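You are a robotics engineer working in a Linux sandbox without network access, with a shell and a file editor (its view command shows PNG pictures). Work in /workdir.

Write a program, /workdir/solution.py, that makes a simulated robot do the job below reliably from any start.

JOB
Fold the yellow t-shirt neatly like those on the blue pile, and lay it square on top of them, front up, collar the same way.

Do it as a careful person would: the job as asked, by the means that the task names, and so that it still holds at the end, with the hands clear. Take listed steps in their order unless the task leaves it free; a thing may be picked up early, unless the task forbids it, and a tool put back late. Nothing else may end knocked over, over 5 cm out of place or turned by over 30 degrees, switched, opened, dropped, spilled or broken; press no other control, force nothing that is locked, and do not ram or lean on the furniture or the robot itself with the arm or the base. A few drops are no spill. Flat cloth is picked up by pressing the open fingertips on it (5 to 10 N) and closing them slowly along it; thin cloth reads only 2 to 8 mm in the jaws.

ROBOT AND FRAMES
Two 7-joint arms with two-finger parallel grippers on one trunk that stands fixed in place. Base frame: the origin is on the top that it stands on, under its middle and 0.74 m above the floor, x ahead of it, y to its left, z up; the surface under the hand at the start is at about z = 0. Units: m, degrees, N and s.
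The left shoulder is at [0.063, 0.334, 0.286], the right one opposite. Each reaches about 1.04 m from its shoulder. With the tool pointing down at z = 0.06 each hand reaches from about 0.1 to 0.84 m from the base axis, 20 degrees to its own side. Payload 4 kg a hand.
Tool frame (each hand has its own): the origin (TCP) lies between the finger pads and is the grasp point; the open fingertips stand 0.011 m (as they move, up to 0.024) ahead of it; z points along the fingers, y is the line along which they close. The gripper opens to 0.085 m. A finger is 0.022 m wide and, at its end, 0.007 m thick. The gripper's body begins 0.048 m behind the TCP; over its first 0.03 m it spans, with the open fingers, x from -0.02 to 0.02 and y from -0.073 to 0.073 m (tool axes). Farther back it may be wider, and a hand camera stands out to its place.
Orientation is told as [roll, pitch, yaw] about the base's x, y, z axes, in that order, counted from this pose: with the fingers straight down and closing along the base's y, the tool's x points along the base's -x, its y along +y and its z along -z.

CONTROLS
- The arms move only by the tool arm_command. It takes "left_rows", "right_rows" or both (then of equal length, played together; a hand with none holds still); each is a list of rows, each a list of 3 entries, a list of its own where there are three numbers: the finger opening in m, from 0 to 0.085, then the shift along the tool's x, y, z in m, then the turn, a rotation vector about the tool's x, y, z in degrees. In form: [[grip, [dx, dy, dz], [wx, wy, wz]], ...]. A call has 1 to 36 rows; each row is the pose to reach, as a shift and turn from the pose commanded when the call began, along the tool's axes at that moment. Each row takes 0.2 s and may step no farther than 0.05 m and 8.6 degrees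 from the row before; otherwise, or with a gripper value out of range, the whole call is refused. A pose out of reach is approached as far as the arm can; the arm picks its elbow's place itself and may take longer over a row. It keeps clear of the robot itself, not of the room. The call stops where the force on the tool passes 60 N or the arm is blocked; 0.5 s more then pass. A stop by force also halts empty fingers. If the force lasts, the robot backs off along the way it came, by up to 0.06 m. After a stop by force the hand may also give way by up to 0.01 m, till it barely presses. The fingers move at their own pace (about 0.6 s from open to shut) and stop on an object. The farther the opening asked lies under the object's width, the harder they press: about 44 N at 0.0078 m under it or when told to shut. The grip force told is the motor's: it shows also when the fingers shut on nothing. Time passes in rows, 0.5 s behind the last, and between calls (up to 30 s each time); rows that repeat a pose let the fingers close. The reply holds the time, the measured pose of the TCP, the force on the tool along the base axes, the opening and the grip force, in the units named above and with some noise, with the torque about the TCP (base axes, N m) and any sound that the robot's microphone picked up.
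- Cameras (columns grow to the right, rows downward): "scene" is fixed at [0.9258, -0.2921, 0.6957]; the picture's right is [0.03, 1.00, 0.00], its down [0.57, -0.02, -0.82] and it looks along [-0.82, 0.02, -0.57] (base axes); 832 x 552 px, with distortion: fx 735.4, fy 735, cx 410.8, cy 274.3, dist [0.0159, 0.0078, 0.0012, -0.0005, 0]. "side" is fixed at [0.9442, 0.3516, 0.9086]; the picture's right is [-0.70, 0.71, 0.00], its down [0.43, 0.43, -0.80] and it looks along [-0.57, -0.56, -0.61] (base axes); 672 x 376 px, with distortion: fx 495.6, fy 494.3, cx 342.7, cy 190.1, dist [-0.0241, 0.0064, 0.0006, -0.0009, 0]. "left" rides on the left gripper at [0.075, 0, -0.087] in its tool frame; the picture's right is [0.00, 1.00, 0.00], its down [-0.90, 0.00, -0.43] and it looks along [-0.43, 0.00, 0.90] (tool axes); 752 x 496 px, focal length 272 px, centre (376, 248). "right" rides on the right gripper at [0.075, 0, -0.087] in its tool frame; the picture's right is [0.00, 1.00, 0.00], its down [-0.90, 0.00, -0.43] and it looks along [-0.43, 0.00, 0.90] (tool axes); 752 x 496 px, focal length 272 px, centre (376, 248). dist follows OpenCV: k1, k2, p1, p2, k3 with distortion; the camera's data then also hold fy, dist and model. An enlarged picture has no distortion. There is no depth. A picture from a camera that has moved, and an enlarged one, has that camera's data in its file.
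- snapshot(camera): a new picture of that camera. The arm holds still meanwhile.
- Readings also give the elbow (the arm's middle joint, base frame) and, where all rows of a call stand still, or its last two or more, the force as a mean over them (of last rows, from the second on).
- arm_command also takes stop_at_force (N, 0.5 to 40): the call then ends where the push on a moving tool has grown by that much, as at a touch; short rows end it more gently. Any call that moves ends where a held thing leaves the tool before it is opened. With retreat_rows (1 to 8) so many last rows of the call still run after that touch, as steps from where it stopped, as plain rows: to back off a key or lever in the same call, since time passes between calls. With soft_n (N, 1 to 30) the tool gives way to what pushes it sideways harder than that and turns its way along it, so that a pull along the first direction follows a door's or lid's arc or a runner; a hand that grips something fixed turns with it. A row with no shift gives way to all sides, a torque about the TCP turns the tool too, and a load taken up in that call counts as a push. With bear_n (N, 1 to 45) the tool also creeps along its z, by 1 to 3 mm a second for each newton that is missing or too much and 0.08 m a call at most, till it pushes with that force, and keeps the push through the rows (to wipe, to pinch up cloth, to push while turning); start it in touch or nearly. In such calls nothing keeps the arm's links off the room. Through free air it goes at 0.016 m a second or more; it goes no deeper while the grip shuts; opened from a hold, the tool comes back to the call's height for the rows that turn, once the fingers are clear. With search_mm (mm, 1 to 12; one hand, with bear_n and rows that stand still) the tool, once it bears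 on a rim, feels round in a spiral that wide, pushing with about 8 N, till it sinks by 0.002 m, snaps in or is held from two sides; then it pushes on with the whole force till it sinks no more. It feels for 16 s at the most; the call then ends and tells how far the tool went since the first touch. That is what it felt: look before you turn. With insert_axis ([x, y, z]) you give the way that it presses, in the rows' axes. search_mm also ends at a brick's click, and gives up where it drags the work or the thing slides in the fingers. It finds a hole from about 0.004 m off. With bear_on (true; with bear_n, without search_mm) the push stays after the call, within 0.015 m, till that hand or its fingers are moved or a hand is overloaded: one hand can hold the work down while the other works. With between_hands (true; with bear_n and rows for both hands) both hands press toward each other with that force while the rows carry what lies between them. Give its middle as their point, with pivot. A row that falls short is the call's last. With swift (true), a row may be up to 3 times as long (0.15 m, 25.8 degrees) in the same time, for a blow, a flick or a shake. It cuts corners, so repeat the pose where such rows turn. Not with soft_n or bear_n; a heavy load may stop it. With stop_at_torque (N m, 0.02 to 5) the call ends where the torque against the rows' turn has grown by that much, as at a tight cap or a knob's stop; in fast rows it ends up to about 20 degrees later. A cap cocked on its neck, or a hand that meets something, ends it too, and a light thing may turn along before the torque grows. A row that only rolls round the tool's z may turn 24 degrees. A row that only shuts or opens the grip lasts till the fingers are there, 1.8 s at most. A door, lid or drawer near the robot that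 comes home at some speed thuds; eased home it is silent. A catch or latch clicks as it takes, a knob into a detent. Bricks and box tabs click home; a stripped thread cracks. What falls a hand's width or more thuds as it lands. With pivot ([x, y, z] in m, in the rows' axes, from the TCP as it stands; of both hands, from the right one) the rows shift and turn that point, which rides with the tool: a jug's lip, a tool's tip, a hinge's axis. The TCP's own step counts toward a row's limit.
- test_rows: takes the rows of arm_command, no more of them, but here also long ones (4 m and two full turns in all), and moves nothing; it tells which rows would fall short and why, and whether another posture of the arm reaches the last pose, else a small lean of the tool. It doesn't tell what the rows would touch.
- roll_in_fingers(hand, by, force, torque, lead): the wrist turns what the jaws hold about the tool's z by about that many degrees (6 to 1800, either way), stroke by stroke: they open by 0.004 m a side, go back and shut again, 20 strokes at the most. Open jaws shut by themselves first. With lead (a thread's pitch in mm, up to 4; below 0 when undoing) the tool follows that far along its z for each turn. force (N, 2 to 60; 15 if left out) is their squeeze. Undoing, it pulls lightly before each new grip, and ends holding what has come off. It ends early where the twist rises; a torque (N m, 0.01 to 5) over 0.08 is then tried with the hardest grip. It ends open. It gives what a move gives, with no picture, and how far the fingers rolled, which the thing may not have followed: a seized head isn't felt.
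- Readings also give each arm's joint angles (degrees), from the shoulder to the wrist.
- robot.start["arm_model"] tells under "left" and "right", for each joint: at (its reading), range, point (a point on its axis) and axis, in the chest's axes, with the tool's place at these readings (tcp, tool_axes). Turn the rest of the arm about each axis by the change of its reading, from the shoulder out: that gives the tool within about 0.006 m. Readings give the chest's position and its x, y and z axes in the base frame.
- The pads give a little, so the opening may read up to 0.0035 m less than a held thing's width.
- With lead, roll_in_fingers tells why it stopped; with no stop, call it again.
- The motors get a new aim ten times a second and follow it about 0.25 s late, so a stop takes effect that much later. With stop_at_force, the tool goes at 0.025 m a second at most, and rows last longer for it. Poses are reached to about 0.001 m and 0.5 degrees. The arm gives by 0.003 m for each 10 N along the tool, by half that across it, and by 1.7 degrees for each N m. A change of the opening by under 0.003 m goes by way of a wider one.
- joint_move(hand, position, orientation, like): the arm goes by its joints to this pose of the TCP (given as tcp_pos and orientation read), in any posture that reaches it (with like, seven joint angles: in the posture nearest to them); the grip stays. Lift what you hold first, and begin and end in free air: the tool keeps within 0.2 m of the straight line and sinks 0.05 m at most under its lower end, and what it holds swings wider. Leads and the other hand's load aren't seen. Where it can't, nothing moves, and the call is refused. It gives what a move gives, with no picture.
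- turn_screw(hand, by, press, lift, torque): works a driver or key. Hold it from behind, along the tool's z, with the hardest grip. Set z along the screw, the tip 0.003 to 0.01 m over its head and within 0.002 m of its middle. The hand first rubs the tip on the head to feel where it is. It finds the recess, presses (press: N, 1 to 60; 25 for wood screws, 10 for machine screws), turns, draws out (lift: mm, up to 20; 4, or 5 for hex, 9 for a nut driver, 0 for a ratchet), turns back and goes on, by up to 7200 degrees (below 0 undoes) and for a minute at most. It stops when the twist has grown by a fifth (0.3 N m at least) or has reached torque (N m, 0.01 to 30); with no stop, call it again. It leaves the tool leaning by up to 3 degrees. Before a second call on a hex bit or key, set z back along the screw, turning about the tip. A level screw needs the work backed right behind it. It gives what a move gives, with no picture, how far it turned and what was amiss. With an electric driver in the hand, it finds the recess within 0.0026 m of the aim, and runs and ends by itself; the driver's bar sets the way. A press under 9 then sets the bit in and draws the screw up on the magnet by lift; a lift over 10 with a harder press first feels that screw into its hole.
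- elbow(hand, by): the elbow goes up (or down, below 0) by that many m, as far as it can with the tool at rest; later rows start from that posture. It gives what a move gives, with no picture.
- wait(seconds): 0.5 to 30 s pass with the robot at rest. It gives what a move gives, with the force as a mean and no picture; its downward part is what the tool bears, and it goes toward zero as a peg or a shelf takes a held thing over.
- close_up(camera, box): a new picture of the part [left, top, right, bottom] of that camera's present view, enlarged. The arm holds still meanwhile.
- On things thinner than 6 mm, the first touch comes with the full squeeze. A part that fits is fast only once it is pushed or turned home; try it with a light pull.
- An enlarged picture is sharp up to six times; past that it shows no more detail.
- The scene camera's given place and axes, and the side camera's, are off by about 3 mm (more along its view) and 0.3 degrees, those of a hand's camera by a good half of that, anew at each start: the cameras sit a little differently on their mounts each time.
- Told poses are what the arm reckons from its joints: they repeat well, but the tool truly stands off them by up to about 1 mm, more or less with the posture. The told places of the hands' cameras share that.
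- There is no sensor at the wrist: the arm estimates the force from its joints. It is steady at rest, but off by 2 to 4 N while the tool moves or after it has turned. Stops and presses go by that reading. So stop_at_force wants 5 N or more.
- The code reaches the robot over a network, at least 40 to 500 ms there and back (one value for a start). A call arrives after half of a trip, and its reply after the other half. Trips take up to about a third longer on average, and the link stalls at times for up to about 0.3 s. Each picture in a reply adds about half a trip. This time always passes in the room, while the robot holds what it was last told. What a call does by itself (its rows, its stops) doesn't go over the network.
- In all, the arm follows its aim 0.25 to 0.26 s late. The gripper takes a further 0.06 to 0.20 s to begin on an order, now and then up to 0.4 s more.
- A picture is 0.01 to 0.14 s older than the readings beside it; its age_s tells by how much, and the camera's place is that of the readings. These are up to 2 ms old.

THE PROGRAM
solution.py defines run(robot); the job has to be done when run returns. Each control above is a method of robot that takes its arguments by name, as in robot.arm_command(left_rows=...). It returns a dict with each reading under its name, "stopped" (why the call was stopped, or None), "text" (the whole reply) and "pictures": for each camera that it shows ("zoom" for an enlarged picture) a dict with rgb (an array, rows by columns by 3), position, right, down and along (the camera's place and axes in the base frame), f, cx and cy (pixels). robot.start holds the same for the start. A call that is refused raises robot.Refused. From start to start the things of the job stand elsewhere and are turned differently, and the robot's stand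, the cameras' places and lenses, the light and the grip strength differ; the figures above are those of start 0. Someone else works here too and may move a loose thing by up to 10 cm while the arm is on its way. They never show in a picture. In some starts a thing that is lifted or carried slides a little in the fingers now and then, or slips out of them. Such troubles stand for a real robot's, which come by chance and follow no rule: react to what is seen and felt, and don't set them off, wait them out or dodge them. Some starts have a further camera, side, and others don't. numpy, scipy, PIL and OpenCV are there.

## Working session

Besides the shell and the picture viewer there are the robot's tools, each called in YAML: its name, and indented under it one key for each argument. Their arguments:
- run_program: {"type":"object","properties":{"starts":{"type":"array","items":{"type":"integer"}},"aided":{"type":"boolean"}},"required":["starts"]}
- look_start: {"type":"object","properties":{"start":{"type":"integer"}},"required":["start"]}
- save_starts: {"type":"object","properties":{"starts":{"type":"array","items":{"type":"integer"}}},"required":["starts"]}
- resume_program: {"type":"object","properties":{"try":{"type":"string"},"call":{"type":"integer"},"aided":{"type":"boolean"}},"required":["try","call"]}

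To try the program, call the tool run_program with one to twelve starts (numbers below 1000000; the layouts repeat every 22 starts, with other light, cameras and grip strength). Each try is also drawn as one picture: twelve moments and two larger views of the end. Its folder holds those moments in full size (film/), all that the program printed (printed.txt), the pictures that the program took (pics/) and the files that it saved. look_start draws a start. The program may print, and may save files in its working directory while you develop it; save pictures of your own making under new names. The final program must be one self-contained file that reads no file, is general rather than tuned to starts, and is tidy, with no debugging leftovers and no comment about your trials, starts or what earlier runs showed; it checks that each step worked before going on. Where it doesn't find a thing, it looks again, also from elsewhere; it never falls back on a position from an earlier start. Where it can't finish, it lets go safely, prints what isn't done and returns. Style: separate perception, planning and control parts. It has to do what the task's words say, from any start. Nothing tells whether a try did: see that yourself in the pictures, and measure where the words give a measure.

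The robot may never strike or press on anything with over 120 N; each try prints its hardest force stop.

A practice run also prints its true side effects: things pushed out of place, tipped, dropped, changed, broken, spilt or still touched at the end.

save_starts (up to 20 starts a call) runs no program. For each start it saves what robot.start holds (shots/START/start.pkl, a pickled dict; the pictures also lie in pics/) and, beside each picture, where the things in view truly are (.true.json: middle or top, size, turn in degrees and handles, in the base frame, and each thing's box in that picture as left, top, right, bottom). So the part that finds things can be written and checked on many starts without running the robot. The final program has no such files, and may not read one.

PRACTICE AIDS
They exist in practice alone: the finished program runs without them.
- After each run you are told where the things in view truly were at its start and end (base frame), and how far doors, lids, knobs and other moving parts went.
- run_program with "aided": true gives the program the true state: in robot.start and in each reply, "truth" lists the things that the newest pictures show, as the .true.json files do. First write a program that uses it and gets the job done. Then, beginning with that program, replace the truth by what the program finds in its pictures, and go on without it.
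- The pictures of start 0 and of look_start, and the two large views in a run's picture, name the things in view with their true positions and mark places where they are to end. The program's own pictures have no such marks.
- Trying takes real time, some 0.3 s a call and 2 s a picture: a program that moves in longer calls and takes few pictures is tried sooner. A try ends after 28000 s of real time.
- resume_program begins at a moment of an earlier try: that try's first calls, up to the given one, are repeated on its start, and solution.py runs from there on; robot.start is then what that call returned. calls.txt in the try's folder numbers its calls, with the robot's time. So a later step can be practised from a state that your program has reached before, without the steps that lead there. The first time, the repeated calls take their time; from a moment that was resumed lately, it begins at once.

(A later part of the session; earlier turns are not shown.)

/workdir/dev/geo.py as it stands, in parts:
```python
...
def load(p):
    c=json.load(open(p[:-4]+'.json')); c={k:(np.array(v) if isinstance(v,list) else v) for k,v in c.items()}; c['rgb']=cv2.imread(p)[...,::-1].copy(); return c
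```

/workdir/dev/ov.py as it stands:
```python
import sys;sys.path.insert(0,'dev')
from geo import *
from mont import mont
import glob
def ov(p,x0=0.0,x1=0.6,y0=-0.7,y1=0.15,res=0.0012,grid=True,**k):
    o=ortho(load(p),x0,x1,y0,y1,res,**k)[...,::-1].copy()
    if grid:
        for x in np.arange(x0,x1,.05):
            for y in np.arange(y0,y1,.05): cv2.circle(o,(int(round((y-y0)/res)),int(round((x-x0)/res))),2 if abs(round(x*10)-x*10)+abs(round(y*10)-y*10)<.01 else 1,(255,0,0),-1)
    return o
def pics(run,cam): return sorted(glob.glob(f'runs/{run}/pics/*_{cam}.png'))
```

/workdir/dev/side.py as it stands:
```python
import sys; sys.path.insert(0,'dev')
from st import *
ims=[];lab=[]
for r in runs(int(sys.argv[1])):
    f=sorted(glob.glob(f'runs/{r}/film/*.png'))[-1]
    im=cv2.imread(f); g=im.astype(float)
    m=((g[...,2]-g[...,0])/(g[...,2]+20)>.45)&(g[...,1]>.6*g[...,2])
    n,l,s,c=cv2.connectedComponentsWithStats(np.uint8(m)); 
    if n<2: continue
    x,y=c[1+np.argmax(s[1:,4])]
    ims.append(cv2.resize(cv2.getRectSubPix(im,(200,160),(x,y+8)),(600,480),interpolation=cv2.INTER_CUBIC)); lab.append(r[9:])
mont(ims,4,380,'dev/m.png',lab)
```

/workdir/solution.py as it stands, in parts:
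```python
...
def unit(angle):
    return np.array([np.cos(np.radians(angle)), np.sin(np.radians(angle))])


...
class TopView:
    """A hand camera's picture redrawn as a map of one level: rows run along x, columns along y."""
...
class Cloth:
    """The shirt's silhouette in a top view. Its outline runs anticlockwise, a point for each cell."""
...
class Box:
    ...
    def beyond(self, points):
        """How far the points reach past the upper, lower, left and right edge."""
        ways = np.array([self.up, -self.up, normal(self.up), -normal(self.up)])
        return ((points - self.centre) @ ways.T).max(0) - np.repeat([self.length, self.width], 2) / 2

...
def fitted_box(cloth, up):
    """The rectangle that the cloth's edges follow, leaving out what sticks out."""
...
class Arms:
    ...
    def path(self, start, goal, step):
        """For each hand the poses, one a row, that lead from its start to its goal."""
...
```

View /workdir/dev/m.png

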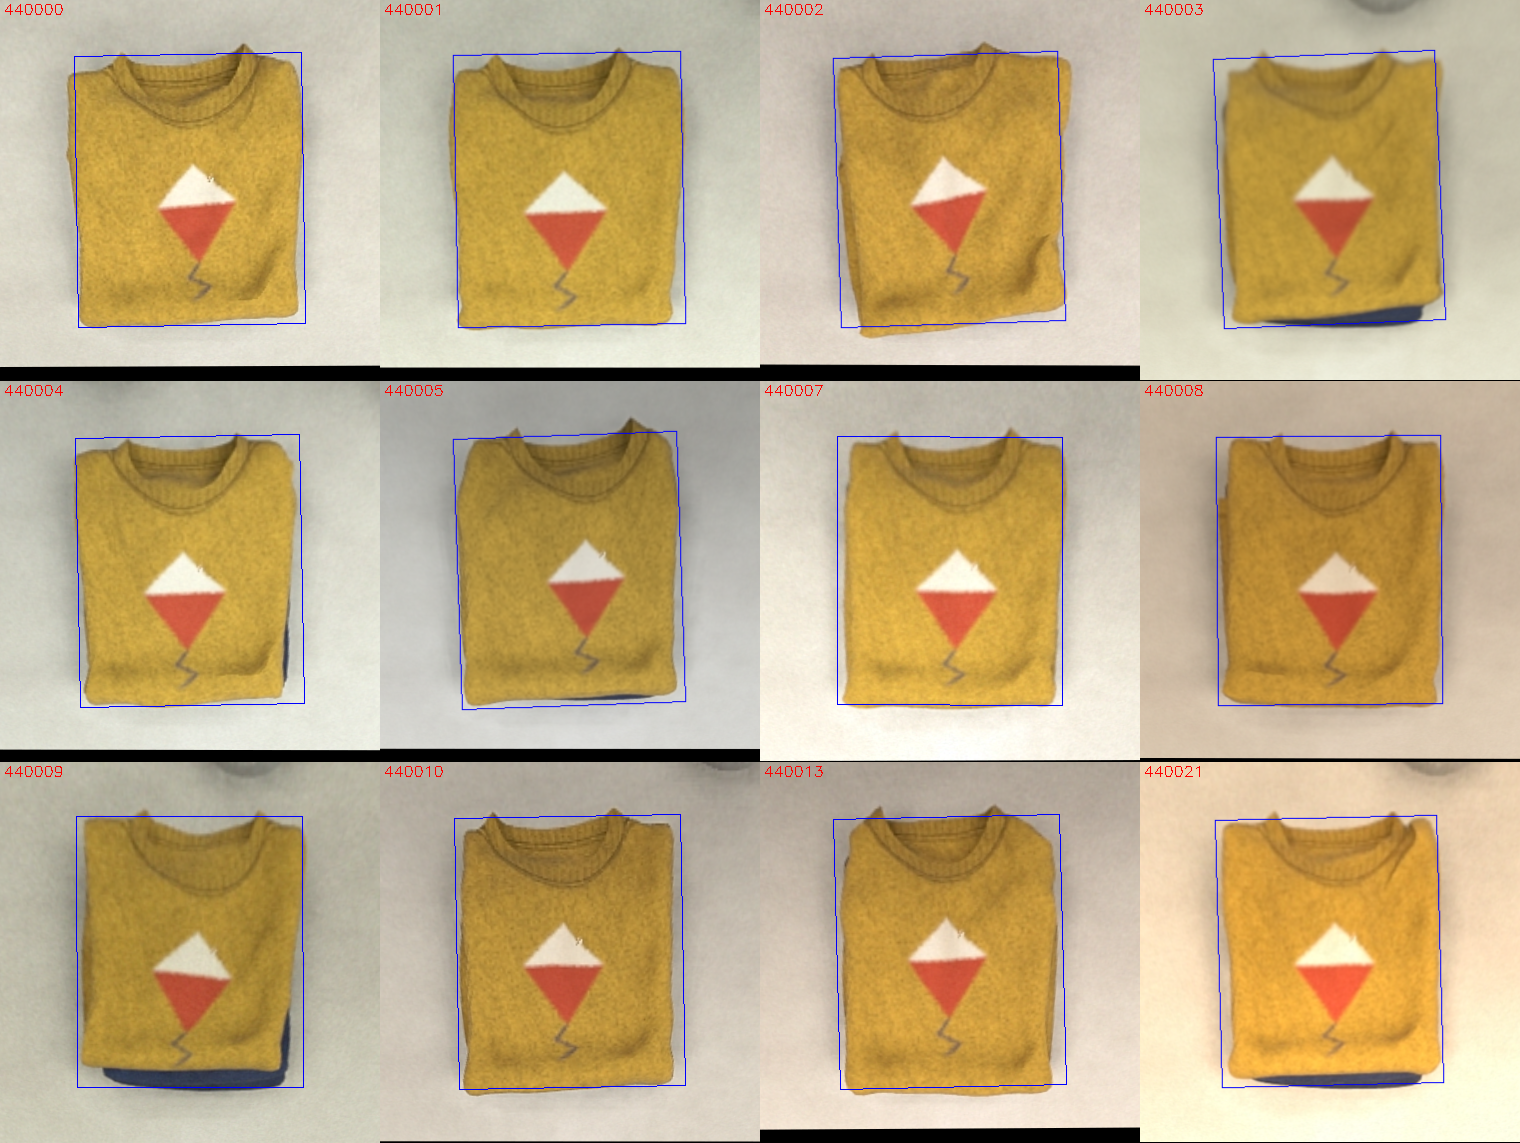

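```bash
cd /workdir && python3 dev/side.py 49 && python3 - <<'EOF'
import sys; sys.path.insert(0,'dev')
from st import *
import solution as S
fs=sorted(glob.glob('runs/049_start440009/pics/*left.png'))
for f in fs:
    p=load(f); c=S.Cloth(S.TopView(p,.054),.6)
    if c.found and abs(c.centre[1]-.275)<.04 and p['position'][2]>.4:
        b=S.fitted_box(c,S.unit(180)); print(f,np.round(b.beyond(c.outline)*1000)); break
im=ov(f,.13,.45,.115,.435,res=.32/380,z=.055,grid=False)
m=cv2.imread('dev/m.png'); pad=np.zeros((im.shape[0],m.shape[1],3),np.uint8); pad[:,:im.shape[1]]=im
cv2.imwrite('dev/m.png',np.vstack([m,pad]))
EOF
cmp solution.py dev/final_049.py && echo same; grep -n "# dev\|FAULT\|RESUME\|open(\|pickle\|truth" solution.py; head -20 solution.py; tail -26 solution.py
```

```text
runs/049_start440009/pics/095_left.png [13.  2. 16.  0.]
same
"""Fold the yellow t-shirt like those on the blue pile and lay it on top of them."""
from contextlib import suppress
from dataclasses import dataclass, replace

import cv2
import numpy as np
from numpy.linalg import norm
from scipy import ndimage
from scipy.spatial.transform import Rotation

LEFT, RIGHT = HANDS = ("left", "right")

# The cut of the shirt in m, across from its middle line and up from its hem.
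HALF_BODY = 0.16
COLLAR_POINT = (0.047, 0.427)
CUFF = 0.096
LENGTH = 0.41


# ---------------------------------------------------------------------------
            return self.lay_on_pile(cloth, box)
        if fault or off > SIZE_TOLERANCE:
            raise Setback(fault or "it does not lie square on the pile")
        return None

    def work(self):
        """Takes the steps in turn. A miss is tried again at once; after a worse setback the folding begins anew."""
        step, misses, restarts = self.survey, 0, 0
        while step:
            try:
                step, misses = step(), 0
            except Setback as setback:
                print(f"Setback in {step.__name__}: {setback}.")
                misses += 1
                if isinstance(setback, Missed) and misses < self.MOST_MISSES:
                    continue
                self.let_go()
                if not self.place or restarts == self.MOST_RESTARTS:
                    print(f"Not done: the shirt does not lie neatly folded on the pile; {setback}.")
                    return
                step, misses, restarts = self.take_sleeve, 0, restarts + 1
        print("Done: the shirt lies folded on the pile.")


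def run(robot):
    Job(robot).work()
```

View /workdir/dev/m.png

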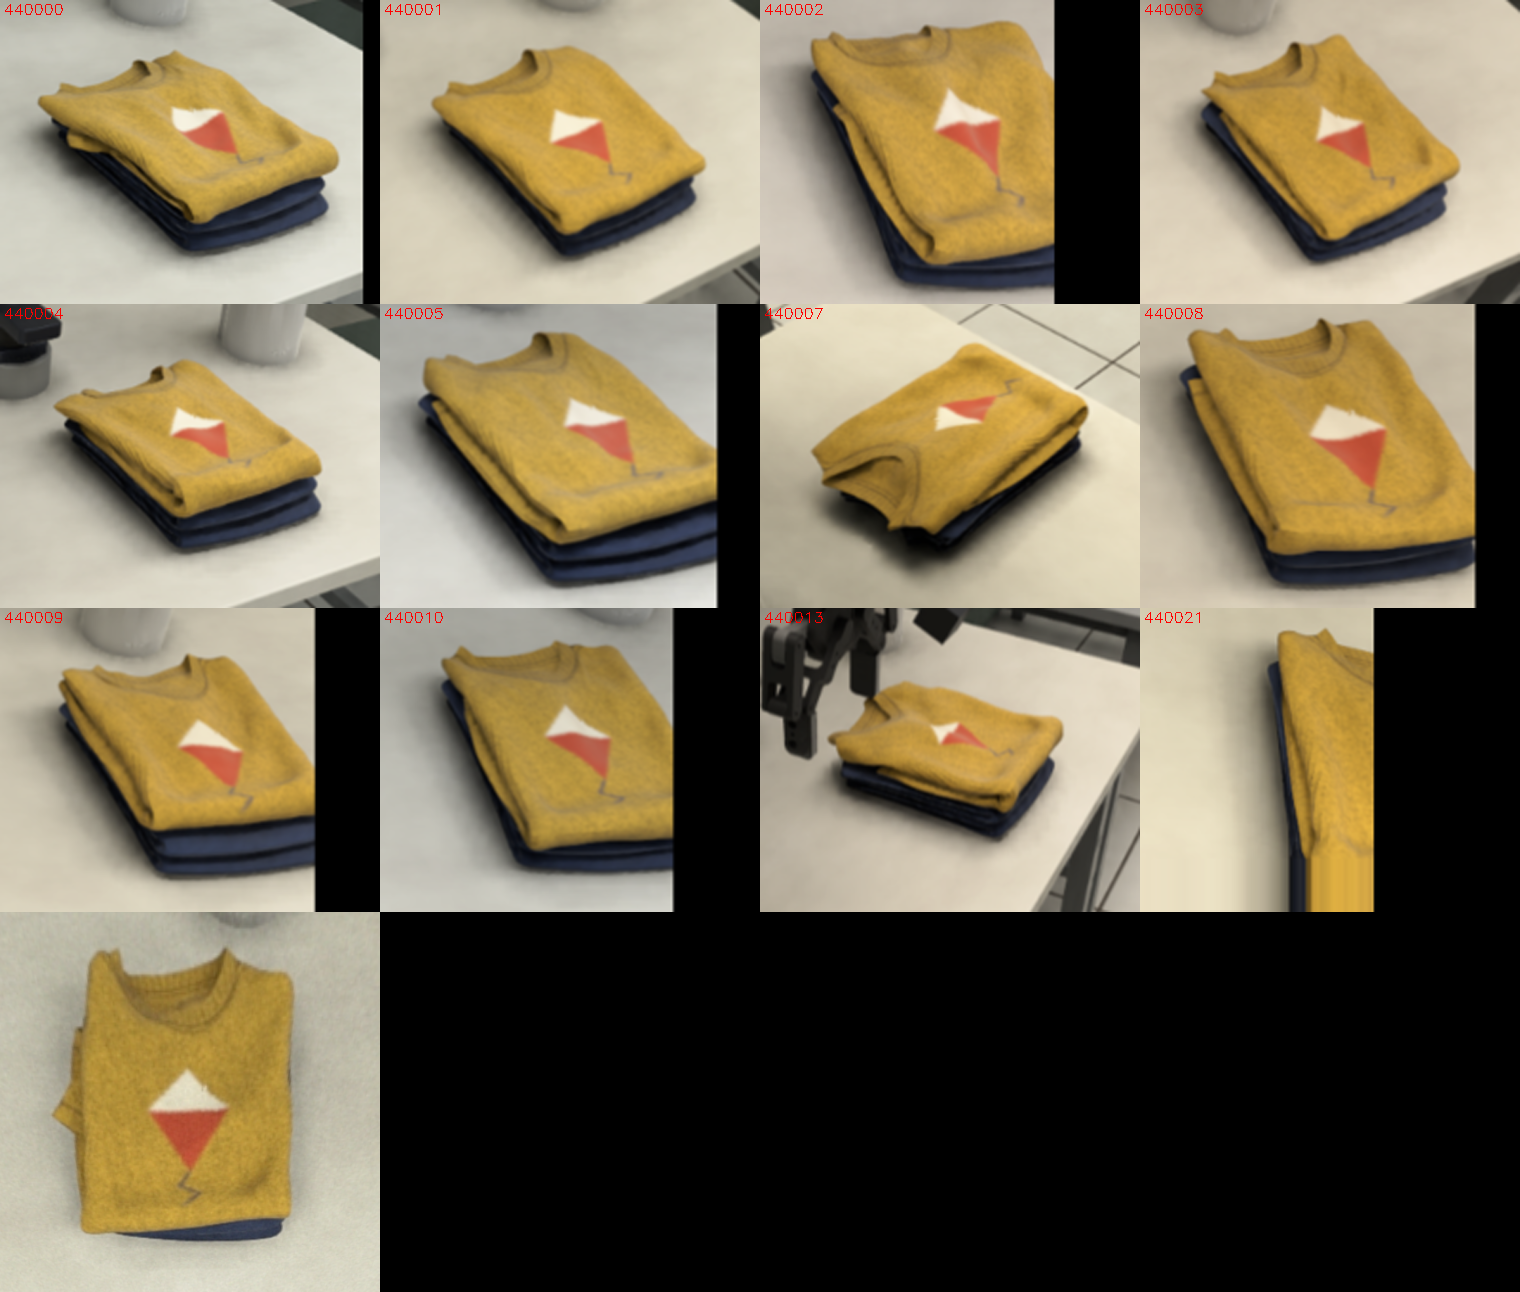

